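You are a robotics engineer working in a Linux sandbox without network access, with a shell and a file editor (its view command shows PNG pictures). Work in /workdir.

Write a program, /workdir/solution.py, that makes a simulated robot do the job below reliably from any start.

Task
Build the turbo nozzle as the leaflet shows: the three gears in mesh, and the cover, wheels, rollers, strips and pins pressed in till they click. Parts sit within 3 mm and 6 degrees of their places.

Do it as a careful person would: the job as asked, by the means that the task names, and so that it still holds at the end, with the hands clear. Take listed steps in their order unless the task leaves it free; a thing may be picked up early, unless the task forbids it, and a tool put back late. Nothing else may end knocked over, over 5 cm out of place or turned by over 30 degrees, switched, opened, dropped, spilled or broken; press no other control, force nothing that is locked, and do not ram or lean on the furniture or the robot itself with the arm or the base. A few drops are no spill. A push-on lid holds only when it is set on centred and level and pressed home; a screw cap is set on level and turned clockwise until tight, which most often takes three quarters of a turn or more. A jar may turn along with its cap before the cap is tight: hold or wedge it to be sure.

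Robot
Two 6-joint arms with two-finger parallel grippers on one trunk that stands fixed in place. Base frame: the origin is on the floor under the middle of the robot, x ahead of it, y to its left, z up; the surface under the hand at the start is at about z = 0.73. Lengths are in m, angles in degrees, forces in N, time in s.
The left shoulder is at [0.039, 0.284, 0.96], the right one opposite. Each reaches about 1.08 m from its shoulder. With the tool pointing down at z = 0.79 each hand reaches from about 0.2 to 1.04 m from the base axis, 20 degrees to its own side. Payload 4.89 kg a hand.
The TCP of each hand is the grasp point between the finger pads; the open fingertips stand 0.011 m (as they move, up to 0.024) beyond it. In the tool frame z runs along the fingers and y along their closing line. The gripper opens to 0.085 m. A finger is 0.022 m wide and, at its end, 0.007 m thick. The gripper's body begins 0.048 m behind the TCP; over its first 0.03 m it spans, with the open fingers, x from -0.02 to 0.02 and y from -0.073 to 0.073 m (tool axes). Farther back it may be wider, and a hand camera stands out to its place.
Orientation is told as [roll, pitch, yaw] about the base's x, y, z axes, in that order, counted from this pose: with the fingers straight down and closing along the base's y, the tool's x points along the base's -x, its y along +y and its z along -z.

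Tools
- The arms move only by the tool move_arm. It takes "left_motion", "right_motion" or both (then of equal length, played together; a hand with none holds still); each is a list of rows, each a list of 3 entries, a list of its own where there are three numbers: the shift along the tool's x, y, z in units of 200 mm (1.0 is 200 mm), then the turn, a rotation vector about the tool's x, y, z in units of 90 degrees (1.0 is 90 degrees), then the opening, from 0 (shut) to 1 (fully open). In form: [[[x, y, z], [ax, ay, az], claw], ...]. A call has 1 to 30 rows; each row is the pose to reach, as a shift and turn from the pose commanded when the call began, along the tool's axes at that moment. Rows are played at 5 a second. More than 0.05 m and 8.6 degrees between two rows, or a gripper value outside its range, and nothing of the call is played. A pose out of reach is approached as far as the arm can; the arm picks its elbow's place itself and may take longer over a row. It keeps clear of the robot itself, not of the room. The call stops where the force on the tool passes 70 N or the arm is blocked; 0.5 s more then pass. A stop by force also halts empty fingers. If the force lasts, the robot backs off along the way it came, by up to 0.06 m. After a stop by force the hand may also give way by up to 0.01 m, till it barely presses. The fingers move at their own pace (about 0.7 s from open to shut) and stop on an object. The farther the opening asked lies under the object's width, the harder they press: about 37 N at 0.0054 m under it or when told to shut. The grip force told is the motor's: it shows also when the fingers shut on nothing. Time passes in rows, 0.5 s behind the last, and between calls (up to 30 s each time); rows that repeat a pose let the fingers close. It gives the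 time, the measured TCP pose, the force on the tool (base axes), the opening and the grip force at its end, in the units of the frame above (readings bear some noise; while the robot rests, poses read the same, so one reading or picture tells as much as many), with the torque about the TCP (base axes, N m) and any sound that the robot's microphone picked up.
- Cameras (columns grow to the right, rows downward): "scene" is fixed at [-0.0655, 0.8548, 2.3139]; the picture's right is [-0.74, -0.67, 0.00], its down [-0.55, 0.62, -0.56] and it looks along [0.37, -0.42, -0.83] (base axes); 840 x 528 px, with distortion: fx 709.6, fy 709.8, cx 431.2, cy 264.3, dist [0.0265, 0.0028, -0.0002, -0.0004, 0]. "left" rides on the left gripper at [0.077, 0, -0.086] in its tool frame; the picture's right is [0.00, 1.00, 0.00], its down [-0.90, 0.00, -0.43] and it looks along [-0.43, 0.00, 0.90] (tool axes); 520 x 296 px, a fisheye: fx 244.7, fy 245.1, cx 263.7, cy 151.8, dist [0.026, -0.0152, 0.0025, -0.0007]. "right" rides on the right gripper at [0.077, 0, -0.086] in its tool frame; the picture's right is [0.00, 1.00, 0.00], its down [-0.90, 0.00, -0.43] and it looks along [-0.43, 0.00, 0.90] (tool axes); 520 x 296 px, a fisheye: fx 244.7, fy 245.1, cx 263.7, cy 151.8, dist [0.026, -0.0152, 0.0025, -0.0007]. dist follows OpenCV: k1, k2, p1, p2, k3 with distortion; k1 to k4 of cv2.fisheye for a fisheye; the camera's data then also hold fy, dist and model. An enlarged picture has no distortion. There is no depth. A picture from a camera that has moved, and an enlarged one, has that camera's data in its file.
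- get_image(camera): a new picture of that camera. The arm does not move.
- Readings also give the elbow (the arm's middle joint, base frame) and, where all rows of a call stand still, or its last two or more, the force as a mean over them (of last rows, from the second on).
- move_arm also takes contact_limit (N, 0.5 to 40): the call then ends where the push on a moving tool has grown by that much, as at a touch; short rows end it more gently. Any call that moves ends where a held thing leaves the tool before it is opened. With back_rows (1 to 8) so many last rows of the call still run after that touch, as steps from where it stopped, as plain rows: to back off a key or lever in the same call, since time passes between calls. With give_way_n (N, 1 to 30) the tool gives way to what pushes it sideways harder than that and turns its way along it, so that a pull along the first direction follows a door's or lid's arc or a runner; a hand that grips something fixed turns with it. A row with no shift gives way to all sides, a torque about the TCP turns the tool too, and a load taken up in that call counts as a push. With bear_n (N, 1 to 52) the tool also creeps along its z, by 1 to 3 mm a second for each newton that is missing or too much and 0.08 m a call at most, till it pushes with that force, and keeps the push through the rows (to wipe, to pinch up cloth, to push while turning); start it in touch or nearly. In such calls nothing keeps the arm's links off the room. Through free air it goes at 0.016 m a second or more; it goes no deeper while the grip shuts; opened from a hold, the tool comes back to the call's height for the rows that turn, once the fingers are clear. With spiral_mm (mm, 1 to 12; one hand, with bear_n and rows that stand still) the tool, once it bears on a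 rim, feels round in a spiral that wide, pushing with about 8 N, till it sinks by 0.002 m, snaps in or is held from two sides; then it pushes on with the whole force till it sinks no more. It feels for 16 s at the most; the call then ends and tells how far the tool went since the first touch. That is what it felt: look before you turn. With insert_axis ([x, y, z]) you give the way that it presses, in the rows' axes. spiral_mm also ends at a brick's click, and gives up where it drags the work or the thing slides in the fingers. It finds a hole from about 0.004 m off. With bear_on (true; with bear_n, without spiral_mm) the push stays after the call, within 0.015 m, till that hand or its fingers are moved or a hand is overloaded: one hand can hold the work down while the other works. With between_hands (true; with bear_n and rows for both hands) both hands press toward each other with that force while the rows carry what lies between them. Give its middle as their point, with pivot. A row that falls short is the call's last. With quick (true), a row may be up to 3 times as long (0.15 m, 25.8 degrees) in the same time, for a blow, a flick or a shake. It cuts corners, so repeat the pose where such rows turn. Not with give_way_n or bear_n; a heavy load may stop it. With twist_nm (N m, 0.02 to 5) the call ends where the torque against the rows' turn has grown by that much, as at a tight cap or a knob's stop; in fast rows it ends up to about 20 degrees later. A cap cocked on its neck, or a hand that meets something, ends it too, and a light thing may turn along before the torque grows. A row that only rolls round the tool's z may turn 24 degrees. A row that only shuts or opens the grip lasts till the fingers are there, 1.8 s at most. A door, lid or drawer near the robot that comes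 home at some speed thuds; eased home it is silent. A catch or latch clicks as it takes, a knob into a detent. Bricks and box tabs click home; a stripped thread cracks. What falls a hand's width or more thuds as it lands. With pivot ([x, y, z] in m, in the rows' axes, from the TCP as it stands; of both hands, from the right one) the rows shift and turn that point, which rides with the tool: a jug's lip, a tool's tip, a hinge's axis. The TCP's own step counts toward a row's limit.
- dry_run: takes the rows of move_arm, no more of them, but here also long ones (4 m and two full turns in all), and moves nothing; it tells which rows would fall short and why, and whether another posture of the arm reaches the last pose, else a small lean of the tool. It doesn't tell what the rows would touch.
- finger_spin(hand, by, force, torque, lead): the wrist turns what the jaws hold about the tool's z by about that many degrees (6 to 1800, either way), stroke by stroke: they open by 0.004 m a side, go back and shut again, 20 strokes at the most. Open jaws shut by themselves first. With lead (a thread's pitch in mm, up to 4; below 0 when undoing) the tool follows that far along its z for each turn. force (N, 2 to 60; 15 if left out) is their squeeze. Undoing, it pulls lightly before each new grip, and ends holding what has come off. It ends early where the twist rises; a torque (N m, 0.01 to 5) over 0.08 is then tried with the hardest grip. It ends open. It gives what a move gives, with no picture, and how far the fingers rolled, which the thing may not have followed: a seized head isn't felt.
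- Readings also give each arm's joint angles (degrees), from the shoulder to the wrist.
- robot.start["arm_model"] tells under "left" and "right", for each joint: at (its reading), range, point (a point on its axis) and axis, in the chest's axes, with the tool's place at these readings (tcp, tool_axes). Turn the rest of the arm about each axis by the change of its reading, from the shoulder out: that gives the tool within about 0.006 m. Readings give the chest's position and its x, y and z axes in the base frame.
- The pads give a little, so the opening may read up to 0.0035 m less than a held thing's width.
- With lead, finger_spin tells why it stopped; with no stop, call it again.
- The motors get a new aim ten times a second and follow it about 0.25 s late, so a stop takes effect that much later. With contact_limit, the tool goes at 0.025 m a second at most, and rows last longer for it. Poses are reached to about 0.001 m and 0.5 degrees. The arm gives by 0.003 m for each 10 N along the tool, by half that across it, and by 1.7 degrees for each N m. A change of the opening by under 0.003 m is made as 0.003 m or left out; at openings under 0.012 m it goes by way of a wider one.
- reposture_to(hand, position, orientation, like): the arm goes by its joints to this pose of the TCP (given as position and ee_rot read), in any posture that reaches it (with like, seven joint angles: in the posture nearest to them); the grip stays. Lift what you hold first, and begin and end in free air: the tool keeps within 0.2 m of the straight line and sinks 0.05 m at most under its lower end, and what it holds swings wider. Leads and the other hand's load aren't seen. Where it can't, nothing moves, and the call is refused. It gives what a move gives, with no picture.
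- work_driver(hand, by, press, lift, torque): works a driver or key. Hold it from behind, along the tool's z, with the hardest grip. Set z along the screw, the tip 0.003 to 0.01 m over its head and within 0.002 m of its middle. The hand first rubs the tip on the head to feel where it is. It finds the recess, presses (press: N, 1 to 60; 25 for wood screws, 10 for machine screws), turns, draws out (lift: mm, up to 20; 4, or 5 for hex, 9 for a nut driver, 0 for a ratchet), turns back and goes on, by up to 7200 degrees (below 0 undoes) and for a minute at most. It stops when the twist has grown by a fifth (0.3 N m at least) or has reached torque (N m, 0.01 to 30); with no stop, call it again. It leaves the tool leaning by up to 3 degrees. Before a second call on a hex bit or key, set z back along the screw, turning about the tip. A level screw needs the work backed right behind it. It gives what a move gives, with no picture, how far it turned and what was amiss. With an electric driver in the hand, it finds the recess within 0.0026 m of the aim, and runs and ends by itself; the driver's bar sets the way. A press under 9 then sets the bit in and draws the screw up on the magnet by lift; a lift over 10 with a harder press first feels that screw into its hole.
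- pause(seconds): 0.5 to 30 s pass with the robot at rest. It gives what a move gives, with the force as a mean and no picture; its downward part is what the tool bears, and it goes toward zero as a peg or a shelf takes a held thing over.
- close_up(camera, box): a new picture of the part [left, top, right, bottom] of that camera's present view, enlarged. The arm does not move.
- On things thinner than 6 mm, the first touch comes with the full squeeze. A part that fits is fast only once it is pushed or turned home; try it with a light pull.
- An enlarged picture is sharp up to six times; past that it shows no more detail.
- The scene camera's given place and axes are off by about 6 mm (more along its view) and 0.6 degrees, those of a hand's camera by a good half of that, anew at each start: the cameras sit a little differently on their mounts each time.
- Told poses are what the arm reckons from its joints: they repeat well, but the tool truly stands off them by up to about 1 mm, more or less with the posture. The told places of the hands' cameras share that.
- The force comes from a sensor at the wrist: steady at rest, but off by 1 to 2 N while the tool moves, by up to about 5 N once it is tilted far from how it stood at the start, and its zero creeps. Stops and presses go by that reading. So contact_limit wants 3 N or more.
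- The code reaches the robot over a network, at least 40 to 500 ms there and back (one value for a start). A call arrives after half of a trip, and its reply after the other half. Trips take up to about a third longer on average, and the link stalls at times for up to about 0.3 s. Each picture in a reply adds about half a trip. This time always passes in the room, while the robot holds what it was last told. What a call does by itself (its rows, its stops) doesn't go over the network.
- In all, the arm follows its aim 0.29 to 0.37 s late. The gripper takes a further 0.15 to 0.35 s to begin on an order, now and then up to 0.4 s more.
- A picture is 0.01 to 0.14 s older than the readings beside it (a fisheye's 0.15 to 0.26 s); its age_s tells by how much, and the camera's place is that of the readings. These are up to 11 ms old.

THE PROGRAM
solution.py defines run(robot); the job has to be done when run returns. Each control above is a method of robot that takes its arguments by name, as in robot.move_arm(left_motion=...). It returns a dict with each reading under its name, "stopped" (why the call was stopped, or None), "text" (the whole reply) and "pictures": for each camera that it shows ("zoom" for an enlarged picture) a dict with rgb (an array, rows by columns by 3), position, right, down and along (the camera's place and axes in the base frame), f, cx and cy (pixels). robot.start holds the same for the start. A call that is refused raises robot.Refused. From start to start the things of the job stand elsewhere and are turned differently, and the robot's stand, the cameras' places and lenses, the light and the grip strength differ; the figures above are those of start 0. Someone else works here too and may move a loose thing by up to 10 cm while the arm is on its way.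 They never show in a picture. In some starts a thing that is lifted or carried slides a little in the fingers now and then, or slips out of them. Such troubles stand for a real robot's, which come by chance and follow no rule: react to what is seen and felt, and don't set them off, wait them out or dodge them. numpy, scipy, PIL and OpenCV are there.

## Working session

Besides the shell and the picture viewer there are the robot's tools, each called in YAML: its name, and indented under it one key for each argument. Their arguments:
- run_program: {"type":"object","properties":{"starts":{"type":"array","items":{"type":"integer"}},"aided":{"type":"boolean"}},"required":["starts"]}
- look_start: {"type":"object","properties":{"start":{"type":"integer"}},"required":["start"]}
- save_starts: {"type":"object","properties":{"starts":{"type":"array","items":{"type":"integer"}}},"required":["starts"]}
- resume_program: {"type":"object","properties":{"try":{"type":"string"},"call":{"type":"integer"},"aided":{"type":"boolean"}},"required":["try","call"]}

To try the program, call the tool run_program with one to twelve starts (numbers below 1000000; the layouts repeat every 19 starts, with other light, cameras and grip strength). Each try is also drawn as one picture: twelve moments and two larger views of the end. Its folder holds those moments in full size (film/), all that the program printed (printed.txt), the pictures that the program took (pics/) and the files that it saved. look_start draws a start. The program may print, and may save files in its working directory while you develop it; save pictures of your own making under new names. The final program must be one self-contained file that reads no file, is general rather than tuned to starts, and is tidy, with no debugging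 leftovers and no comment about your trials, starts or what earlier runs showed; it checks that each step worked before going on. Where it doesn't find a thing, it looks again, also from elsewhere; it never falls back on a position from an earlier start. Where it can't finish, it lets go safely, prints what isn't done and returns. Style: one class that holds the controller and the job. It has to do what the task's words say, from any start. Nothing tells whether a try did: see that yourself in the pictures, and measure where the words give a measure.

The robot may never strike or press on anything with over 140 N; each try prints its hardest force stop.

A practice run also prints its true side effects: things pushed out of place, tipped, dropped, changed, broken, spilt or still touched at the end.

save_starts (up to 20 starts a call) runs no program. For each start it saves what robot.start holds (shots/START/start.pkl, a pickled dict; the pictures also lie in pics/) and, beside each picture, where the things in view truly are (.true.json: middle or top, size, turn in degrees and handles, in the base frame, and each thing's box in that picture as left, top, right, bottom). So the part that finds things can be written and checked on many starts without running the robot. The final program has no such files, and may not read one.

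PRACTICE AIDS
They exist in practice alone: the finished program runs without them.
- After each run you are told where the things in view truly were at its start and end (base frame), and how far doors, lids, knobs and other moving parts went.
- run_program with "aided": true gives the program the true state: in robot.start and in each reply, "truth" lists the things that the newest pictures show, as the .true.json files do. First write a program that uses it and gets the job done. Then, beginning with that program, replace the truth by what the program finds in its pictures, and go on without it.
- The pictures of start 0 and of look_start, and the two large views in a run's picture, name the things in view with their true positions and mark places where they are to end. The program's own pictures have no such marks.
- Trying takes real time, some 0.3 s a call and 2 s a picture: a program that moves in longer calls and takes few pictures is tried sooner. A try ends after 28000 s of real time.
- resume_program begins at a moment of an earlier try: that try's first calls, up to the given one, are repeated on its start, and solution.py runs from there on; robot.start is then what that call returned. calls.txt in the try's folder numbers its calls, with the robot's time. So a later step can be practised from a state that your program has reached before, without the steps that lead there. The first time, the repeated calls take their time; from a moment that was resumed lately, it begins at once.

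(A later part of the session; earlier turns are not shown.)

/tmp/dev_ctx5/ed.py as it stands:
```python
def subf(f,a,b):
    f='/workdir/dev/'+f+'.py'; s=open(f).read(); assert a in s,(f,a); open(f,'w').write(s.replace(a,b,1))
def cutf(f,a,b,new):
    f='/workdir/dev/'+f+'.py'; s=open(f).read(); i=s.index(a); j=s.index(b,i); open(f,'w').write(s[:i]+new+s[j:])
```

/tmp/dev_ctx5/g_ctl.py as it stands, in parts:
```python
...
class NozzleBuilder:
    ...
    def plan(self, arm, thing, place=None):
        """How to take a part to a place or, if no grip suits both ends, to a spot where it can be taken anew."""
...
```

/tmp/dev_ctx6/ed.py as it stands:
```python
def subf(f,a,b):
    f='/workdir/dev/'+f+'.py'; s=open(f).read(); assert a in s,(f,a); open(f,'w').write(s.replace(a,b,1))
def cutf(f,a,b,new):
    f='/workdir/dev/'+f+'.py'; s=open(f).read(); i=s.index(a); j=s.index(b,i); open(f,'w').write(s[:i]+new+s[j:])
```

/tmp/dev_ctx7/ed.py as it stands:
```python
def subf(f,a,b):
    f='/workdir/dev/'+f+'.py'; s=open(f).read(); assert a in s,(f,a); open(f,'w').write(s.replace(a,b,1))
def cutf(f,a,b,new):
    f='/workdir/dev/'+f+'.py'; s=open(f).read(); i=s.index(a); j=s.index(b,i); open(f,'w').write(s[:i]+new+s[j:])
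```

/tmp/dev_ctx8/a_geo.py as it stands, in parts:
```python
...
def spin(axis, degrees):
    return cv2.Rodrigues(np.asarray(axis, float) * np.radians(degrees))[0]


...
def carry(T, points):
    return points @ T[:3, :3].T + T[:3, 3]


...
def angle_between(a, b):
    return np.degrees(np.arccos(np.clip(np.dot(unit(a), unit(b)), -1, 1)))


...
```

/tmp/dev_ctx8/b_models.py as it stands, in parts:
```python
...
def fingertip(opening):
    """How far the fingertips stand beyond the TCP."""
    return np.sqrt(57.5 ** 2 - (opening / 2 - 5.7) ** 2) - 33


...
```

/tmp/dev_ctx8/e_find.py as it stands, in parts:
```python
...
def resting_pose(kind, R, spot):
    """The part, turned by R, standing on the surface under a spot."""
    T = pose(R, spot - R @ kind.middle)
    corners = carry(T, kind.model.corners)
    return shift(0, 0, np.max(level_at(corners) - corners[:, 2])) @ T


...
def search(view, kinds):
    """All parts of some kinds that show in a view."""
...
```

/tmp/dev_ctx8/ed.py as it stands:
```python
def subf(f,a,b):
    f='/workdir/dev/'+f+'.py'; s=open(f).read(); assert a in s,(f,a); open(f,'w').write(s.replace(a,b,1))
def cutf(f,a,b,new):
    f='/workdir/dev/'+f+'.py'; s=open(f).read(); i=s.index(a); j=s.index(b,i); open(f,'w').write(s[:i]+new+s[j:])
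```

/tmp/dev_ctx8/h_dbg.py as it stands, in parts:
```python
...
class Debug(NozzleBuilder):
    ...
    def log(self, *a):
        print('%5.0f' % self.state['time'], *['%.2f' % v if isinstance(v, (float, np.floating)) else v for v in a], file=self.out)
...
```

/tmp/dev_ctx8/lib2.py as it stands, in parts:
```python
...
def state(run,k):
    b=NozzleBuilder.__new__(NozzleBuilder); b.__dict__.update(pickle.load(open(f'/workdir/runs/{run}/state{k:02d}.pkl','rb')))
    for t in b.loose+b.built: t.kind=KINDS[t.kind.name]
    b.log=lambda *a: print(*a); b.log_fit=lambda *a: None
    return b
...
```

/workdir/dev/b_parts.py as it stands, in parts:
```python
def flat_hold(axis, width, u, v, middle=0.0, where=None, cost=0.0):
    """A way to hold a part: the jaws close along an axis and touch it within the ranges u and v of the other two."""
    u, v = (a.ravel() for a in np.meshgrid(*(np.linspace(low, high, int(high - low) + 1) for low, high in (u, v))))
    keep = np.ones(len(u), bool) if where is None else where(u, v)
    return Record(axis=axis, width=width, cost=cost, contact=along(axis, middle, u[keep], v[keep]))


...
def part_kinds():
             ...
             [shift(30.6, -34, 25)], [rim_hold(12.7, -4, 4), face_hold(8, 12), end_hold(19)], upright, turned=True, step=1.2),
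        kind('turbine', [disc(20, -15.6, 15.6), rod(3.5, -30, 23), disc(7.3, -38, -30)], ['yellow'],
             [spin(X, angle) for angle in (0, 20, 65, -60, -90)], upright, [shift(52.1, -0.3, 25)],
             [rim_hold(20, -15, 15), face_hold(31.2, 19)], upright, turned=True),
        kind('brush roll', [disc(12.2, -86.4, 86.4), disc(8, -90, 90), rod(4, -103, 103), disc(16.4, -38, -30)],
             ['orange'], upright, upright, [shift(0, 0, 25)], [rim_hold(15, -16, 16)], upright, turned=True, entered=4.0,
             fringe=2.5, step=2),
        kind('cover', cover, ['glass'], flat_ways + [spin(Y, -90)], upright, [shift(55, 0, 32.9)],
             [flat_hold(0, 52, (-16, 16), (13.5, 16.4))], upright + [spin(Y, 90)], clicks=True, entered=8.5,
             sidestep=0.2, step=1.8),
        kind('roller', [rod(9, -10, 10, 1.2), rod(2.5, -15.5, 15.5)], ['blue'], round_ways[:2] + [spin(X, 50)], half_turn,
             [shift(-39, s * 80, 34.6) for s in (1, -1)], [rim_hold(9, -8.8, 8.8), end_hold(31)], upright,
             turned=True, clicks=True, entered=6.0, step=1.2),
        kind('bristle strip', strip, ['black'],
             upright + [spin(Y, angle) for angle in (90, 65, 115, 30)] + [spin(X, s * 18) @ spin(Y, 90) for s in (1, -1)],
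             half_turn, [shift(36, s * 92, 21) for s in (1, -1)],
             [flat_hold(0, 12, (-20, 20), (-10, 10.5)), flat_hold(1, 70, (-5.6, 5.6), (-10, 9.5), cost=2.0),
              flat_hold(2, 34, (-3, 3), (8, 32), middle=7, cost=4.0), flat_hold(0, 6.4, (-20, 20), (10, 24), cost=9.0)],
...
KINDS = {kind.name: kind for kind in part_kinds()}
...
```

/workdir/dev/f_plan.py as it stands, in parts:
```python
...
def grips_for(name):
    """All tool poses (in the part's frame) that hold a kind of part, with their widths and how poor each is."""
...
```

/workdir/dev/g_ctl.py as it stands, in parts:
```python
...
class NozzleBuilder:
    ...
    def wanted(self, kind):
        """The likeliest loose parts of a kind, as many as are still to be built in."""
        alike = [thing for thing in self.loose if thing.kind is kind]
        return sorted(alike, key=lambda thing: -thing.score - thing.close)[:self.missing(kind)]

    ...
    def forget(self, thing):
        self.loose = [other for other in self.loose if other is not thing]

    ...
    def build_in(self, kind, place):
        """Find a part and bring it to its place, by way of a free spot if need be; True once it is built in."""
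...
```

View /workdir/pics/m1.png

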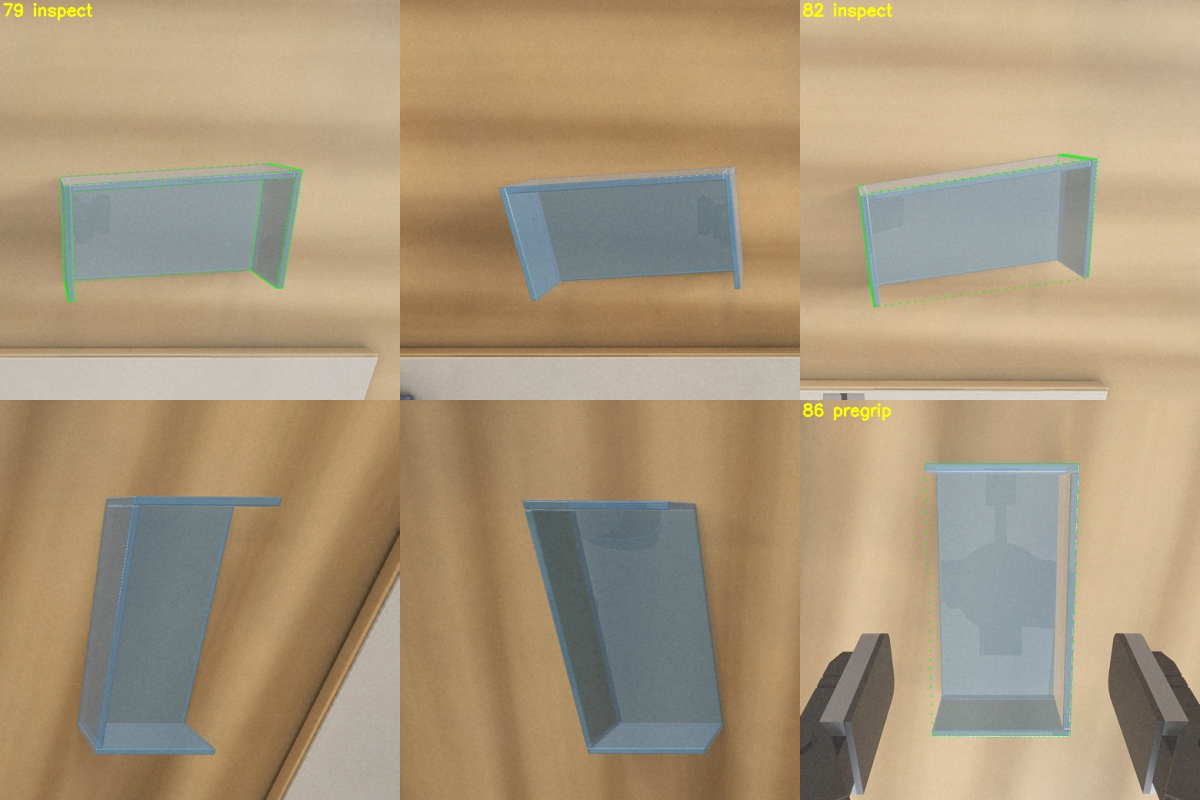

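View /workdir/pics/m.png

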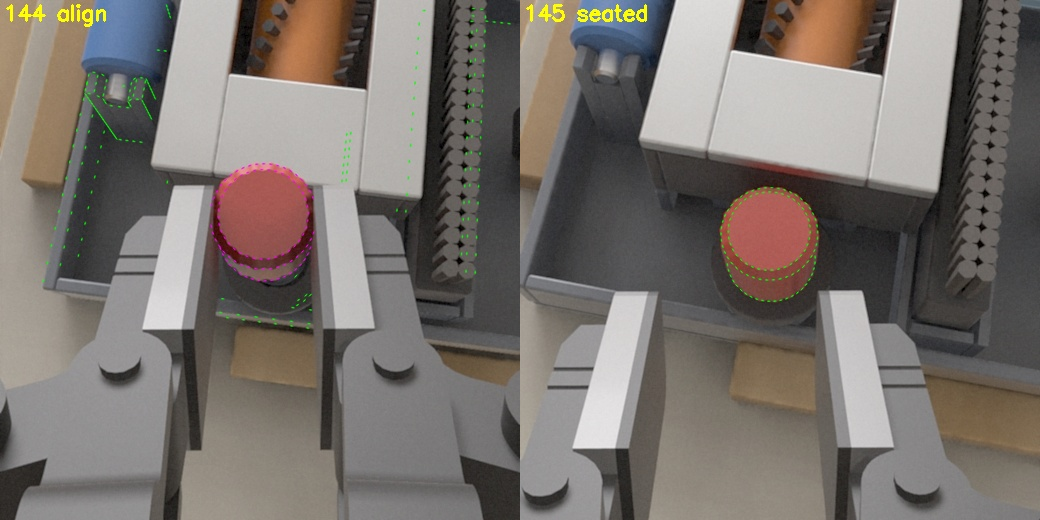

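```bash
cd /workdir; export OMP_NUM_THREADS=1 OPENBLAS_NUM_THREADS=1
python3 - <<'E'
exec(open('/workdir/dev/ed.py').read())
subf('b_parts',"""[flat_hold(0, 52, (-16, 16), (13.5, 16.4))], upright + [spin(Y, 90)], clicks=True, entered=8.5,
             sidestep=0.2, step=1.8),""","""[flat_hold(0, 52, (-16, 16), (13.5, 16.4))] +
             [flat_hold(1, 2.9, (-26, 4), (-16.4, 4), middle=s * 48.55, cost=2.0) for s in (1, -1)],
             [spin(Y, angle) for angle in (0, 90, 180)], clicks=True, entered=8.5, sidestep=0.2, step=1.8),""")
E
cat > dev/t49.py <<'E'
import sys; sys.argv=['x','[]']
exec(open('/workdir/dev/syn.py').read())
kind=KINDS['cover']; g=grips_for('cover'); print(len(g.poses), sorted(set(np.degrees(np.arctan2(g.poses[g.widths<5,0,2],g.poses[g.widths<5,2,2])).round())))
class S2(Sim):
    def transfer(self,thing,plan):
        lean=lambda T: angle_between(T[:3,2],-Z)
        self.ev+=' [%s c%.0f w%.0f %.0f>%.0f tip%s to%s up%s]'%('F' if plan.final else 'v',plan.cost,plan.width,lean(plan.take.tool),lean(plan.put.tool),carry(plan.grip,Z*fingertip(plan.width)).round(),plan.put.part[:2,3].round(),plan.put.part[2,:3].round())
        if plan.final: self.forget(thing)
        else: thing.T=plan.put.part
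        return plan.final
rng=np.random.default_rng(0)
for ang in (90,180,-90):
  for i in range(3):
    b0=state('030_start1003',5); b=S2.__new__(S2); b.__dict__.update({k:v for k,v in b0.__dict__.items() if k not in('log','log_fit')})
    t=b.wanted(kind)[0]; yaw=rng.uniform(0,360); t.T=resting_pose(kind,spin(Z,yaw)@spin(Y,ang),np.array([(-144,275,0),(0,250,0),(-30,330,0)][i],float)); b.ev=''
    t0=time.time(); print(ang,'%.0f'%yaw,b.build_in(kind,kind.places[0]),b.ev,'%.0fs'%(time.time()-t0),flush=True)
E
python3 dev/t49.py
```

```text
9318 [np.float64(-68.0), np.float64(-60.0), np.float64(-53.0), np.float64(-45.0), np.float64(-38.0), np.float64(-30.0), np.float64(-23.0), np.float64(-15.0), np.float64(-7.0), np.float64(-0.0), np.float64(7.0), np.float64(15.0), np.float64(22.0), np.float64(30.0), np.float64(38.0), np.float64(45.0), np.float64(52.0), np.float64(60.0), np.float64(68.0), np.float64(75.0), np.float64(82.0), np.float64(90.0), np.float64(97.0), np.float64(105.0), np.float64(113.0), np.float64(120.0), np.float64(128.0), np.float64(135.0)]Traceback (most recent call last):
  File "/workdir/dev/t49.py", line 15, in <module>
    t=b.wanted(kind)[0]; yaw=rng.uniform(0,360); t.T=resting_pose(kind,spin(Z,yaw)@spin(Y,ang),np.array([(-144,275,0),(0,250,0),(-30,330,0)][i],float)); b.ev=''
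      ~~~~~~~~~~~~~~^^^
IndexError: list index out of range
```

```bash
cd /workdir; python3 - <<'E'
import glob,re,collections
import numpy as np
D=collections.defaultdict(list)
for r in sorted(glob.glob('/workdir/runs/02[789]_*')+glob.glob('/workdir/runs/030_*')):
    H=[];step=None;felt=False
    for l in open(r+'/log.txt'):
        m=re.search(r'=== step (\d+)',l)
        if m: step=int(m.group(1)); H=[]; felt=False
        m=re.search(r'housing here \[(.*?)\] (\S+) (\d+)',l)
        if m: H.append(np.r_[[float(v) for v in m.group(1).split()],float(m.group(2)),float(m.group(3))])
        if 'felt' in l: felt=l.split('felt')[1][:40]
        if 'seated' in l and len(H)>=2:
            d=H[-1][:2]-H[0][:2]; D[step].append(np.linalg.norm(d))
            if step>=13 and (felt or np.linalg.norm(d)>1.5): print(r[-13:],step,H[0][[0,1,6,7]],H[-1][[0,1,6,7]],felt)
for k in sorted(D): print(k,np.percentile(D[k],(50,90,100)).round(1))
E
```

```text
/027_start123 14 [1.70e-01 2.50e-01 5.60e-01 3.73e+02] [ 3.50e-01 -3.00e-02  6.30e-01  2.91e+02]  [-0.18 -1.13  4.84  1.12 -0.3   0.22] F
/027_start165 14 [  2.16   0.98   0.45 232.  ] [-8.20e-01 -2.40e-01  4.30e-01  3.08e+02]  [-3.2  -0.05  2.09  1.93  0.38 -0.96] F
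/027_start176 14 [  0.53   0.69   0.53 166.  ] [-1.14e+00 -2.40e-01  5.20e-01  3.14e+02]  [-0.6   2.9   3.1   1.65 -0.26 -0.32] F
/028_start122 14 [2.00e-02 8.10e-01 5.40e-01 4.85e+02] [ -2.62   1.     0.54 368.  ]  [-2.89  1.66  4.01  1.01 -0.15  1.5 ] F
/028_start138 14 [  1.61   0.84   0.54 478.  ] [-1.35e+00 -2.50e-01  5.90e-01  3.88e+02]  [-3.09 -1.3   4.88  1.83 -0.74  1.87] F
/028_start152 14 [2.22e+00 1.51e+00 4.70e-01 4.91e+02] [-4.40e-01 -2.40e-01  5.30e-01  3.97e+02]  [-1.81 -0.83  3.3   2.37  0.07 -0.39] F
/029_start108 13 [7.80e-01 2.70e-01 5.40e-01 4.96e+02] [-1.52e+00  5.00e-02  5.70e-01  3.65e+02]  [-2.83 -1.13  4.42 -1.28 -0.73 -1.28] F
030_start1000 14 [  0.75   1.2    0.54 352.  ] [ -1.23   0.58   0.62 239.  ]  [-2.47 -0.53  4.13  1.18 -0.96  1.38] F
030_start1007 14 [  2.19   0.89   0.5  215.  ] [ -1.41  -0.89   0.54 294.  ]  [-3.85 -1.69  2.76  1.51 -0.54  2.74] F
030_start1010 14 [  0.6    0.41   0.59 358.  ] [ 4.30e-01 -1.90e-01  6.60e-01  3.22e+02]  [-1.21 -2.81  0.33  2.09 -1.2  -1.3 ] F
0 [0.2 0.4 0.7]
1 [0.2 0.4 1. ]
2 [0.3 0.5 0.7]
3 [0.2 0.4 0.8]
4 [0.2 0.7 1.1]
5 [0.3 0.6 1. ]
6 [0.3 0.6 2.8]
7 [0.3 0.6 0.6]
8 [0.3 0.6 2.1]
9 [0.3 0.6 1.3]
10 [0.3 0.4 0.6]
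11 [0.3 0.6 0.9]
12 [0.3 0.6 1.4]
13 [0.3 0.7 2.3]
14 [0.3 2.6 4. ]
```

```bash
cd /workdir; for r in 030_start1007 030_start1000 030_start1010 028_start138 028_start152 027_start165; do echo $r; awk '/=== step/{s=$4} s>=9 && (/housing here/ || (s>=14 && /touch|felt|push|plan/))' runs/$r/log.txt | tail -n 12 | cut -c1-130; done; grep -h -B1 -A1 "felt" /dev/null; awk '/=== step/{s=$4} s>=13 && /touch .* F /{print}' runs/02[789]_*/log.txt runs/030_*/log.txt | sed 's/\[/ /g' | awk '{printf "%.0f\n", $5}' | sort -n | uniq -c
```

```text
030_start1007
  938 housing here [ 1.53  0.36  0.34 -0.02  0.01  0.01] 0.61 423
  953 housing here [ 1.95  0.6  -0.04 -0.01  0.02  0.06] 0.65 387
  992 housing here [ 2.15  0.58  0.46 -0.02 -0.03  0.11] 0.53 514
 1005 housing here [ 2.05  0.55  0.15 -0.01 -0.01  0.04] 0.58 534
 1091 housing here [ 0.92  0.71 -0.39 -0.02 -0.01 -0.02] 0.54 490
 1106 housing here [ 1.16  0.65 -0.18 -0.01  0.02 -0.03] 0.56 417
 1117 plan right final c8.2 w18 -45/ 0> 45/ 0 open 30 25 to [   0.  -122.    29.9] tip [ 0.    0.19 -0.94] pic 141
 1142 housing here [ 2.19  0.89 -0.02  0.01 -0.    0.17] 0.50 215
 1149 touch [-0.25 -0.09 11.66 -0.1  -0.03 -0.17] F [-0.5  0.6 -0.8] at  w 17.6
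 1167    felt [-3.85 -1.69  2.76  1.51 -0.54  2.74] F [-0.4 -0.1  6.7] at [55. 22.] w 17.6
 1169    push 24 [-3.75 -1.69 -0.24  2.05 -0.72  2.94] F [ 8.9 -1.5 19.1] at [15.  0.] w 17.6
 1175 housing here [-1.41 -0.89 -0.41  0.02  0.   -0.27] 0.54 294
030_start1000
  998 housing here [ 0.63  1.23 -0.17 -0.03  0.01 -0.02] 0.53 456
 1028 housing here [ 0.79  1.1  -0.43 -0.03 -0.01 -0.06] 0.61 317
 1040 housing here [ 0.37  1.31  0.07 -0.   -0.   -0.06] 0.63 331
 1048 plan right final c7.9 w18  45/ 0>-45/ 0 open 30 25 to [   0.  -122.    29.9] tip [ 0.    0.19 -0.94] pic 160
 1081 plan right VIA c0.5 w18   0/ 0>  0/ 0 open 30 25 to [ 170.  -357.     7.8] tip [ 0.   -0.75 -5.5 ] pic 165
 1106 touch [ 0.27  0.15 -0.22 -0.3   0.1  -0.31] [0.7 0.3 0.3]
 1116 plan right final c9.0 w18  30/ 0>-60/ 0 open 30 25 to [   0.  -122.    29.9] tip [ 0.    0.66 -3.56] pic 170
 1141 housing here [ 0.75  1.2  -0.35  0.01  0.01 -0.01] 0.54 352
 1146 touch [-0.17 -0.53 12.83 -0.23 -0.07 -0.01] F [-0.1 -0.1 -0.2] at  w 17.7
 1156    felt [-2.47 -0.53  4.13  1.18 -0.96  1.38] F [ 0.6 -0.5  6.7] at [ -0. -11.] w 17.7
 1158    push 24 [-2.17 -1.23 -0.27  2.27 -1.11  1.49] F [-1.1  0.5 17.2] at [-6.  1.] w 17.7
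 1163 housing here [-1.23  0.58 -0.56  0.03  0.03 -0.04] 0.62 239
030_start1010
  788 housing here [ 1.31  0.03 -0.37 -0.02 -0.01  0.03] 0.66 349
  853 housing here [ 0.81  0.22  0.33 -0.   -0.   -0.04] 0.65 437
  861 housing here [ 0.78  0.36  0.13 -0.   -0.    0.01] 0.67 387
  892 housing here [ 0.44  0.02 -0.03  0.02  0.01  0.01] 0.65 507
  902 housing here [ 0.68  0.08  0.14  0.01  0.01 -0.04] 0.63 481
  933 housing here [ 0.42 -0.13 -0.12 -0.    0.   -0.07] 0.62 233
  944 housing here [0.28 0.14 0.48 0.02 0.01 0.1 ] 0.65 288
  952 plan right final c10.1 w18  29/ 0>-60/ 0 open 30 25 to [   0.  -122.    29.9] tip [ 0.    1.16 -2.69] pic 149
  974 housing here [ 0.6   0.41  0.2  -0.04  0.02  0.07] 0.59 358
  980 touch [ 0.09 -0.11 12.33 -0.05  0.19  0.01] F [-0.2  0.6 -0.5] at  w 17.6
  998    felt [-1.21 -2.81  0.33  2.09 -1.2  -1.3 ] F [-0.2 -0.1  7.2] at [  3. -15.] w 17.6
 1003 housing here [ 0.43 -0.19 -0.01 -0.02  0.05  0.06] 0.66 322
028_start138
  699 housing here [ 1.58 -0.13  0.18  0.01  0.    0.12] 0.58 478
  709 housing here [1.51 0.35 0.51 0.01 0.   0.09] 0.56 545
  781 housing here [ 1.67  0.2   0.11 -0.02 -0.02  0.06] 0.60 532
  794 housing here [ 1.99  0.05  0.28 -0.01 -0.   -0.03] 0.61 412
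  803 plan right VIA c7.0 w18 -45/ 0> 45/ 0 open 30 25 to [-180.  -167.    -4.2] tip [ 0.   -0.99 -0.24] pic 124
  834 touch [ 0.25  0.53  0.15 -0.22 -0.    0.11] [0.  1.  1.1]
  845 plan right final c7.3 w18  45/ 0>-45/ 0 open 30 25 to [   0.  -122.    29.9] tip [ 0.   -0.51  0.24] pic 129
  871 housing here [ 1.61  0.84  0.5  -0.04 -0.01 -0.02] 0.54 478
  877 touch [ 0.11 -0.39 12.78  0.04  0.25  0.06] F [0.9 0.  0.3] at  w 17.9
  886    felt [-3.09 -1.3   4.88  1.83 -0.74  1.87] F [ 0.3 -0.4  7.3] at [-8. -5.] w 17.9
  888    push 24 [-2.89 -2.    0.28  2.83 -0.78  2.04] F [-2.7 -0.9 17.2] at [-13.   8.] w 17.9
  893 housing here [-1.35 -0.25  0.33 -0.    0.03 -0.36] 0.59 388
028_start152
  917 housing here [ 2.27  1.03  0.64 -0.02 -0.02  0.09] 0.47 458
  928 housing here [ 2.17  0.85  0.34 -0.04 -0.01 -0.06] 0.50 525
 1007 housing here [ 2.45  1.17  0.1  -0.01  0.06 -0.18] 0.51 539
 1022 housing here [ 2.51  1.29  0.1   0.    0.05 -0.11] 0.52 465
 1031 plan right VIA c7.1 w18 -46/ 0> 45/ 0 open 30 25 to [-180.  -247.    -4.2] tip [ 0.   -0.99 -0.24] pic 145
 1064 touch [ 0.27  0.36  0.73  0.12 -0.   -0.01] [-1.  -1.4  0.7]
 1075 plan right final c7.2 w18  45/ 0>-45/ 0 open 30 25 to [   0.  -122.    29.9] tip [ 0.   -0.51  0.24] pic 150
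 1103 housing here [ 2.22  1.51 -0.6   0.    0.04 -0.26] 0.47 491
 1110 touch [-0.11 -0.24 12.6   0.1  -0.18  0.17] F [-0.5 -1.1  0. ] at  w 17.6
 1128    felt [-1.81 -0.83  3.3   2.37  0.07 -0.39] F [ 0.1 -0.7  7.2] at [13.  9.] w 17.6
 1130    push 24 [-1.92 -1.33 -0.6   2.79 -0.48 -0.09] F [-1.7 -1.4 18.3] at [8. 3.] w 17.6
 1135 housing here [-0.44 -0.24 -0.82  0.01  0.04 -0.36] 0.53 397
027_start165
  940 housing here [ 1.38  0.4   0.21  0.01 -0.    0.01] 0.54 449
  954 housing here [ 1.36  0.42  0.17 -0.01  0.01  0.01] 0.54 392
  989 housing here [ 1.35 -0.08  0.11  0.    0.02  0.07] 0.49 465
 1000 housing here [ 1.9   0.02 -0.06 -0.01  0.02 -0.06] 0.52 523
 1081 housing here [-0.84  0.7   0.42  0.01 -0.02  0.01] 0.61 414
 1095 housing here [-0.58  0.37  0.33  0.01 -0.04 -0.07] 0.65 236
 1108 plan right final c7.3 w18 -37/ 0> 52/ 0 open 30 25 to [   0.  -122.    29.9] tip [ 0.    1.34 -2.21] pic 148
 1132 housing here [ 2.16  0.98 -0.29  0.01  0.   -0.02] 0.45 232
 1138 touch [-0.   -0.35 12.39 -0.17  0.17  0.02] F [-0.4  0.2 -0.5] at  w 17.6
 1155    felt [-3.2  -0.05  2.09  1.93  0.38 -0.96] F [ 0.9 -0.1  7.4] at [-5.  7.] w 17.6
 1158    push 24 [-3.   -0.85 -1.61  2.63  0.2  -0.8 ] F [-2.3 -0.9 17.6] at [-3.  4.] w 17.6
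 1163 housing here [-0.82 -0.24 -0.14  0.02  0.01 -0.39] 0.43 308
      1 7
     16 8
     44 9
     13 10
      1 11
      6 12
      8 13
```

```bash
cd /workdir; wc -l dev/a_geo.py dev/b_models.py dev/b_parts.py dev/c_vis.py dev/d_kin.py dev/e_find.py dev/f_plan.py dev/g_ctl.py dev/h_dbg.py; mkdir -p /tmp/dev_ctx9 && cp dev/*.py /tmp/dev_ctx9/; ls runs | tail -30
```

```text
   197 dev/a_geo.py
   110 dev/b_models.py
    89 dev/b_parts.py
   203 dev/c_vis.py
    56 dev/d_kin.py
   329 dev/e_find.py
   287 dev/f_plan.py
   698 dev/g_ctl.py
    66 dev/h_dbg.py
  2035 total
028_start148
028_start152
028_start156
028_start173
028_start177
028_start187
029_start104
029_start106
029_start108
029_start110
029_start113
029_start115
029_start117
029_start119
029_start121
029_start126
029_start147
029_start156
030_start1000
030_start1001
030_start1002
030_start1003
030_start1004
030_start1005
030_start1006
030_start1007
030_start1008
030_start1009
030_start1010
030_start1011
```

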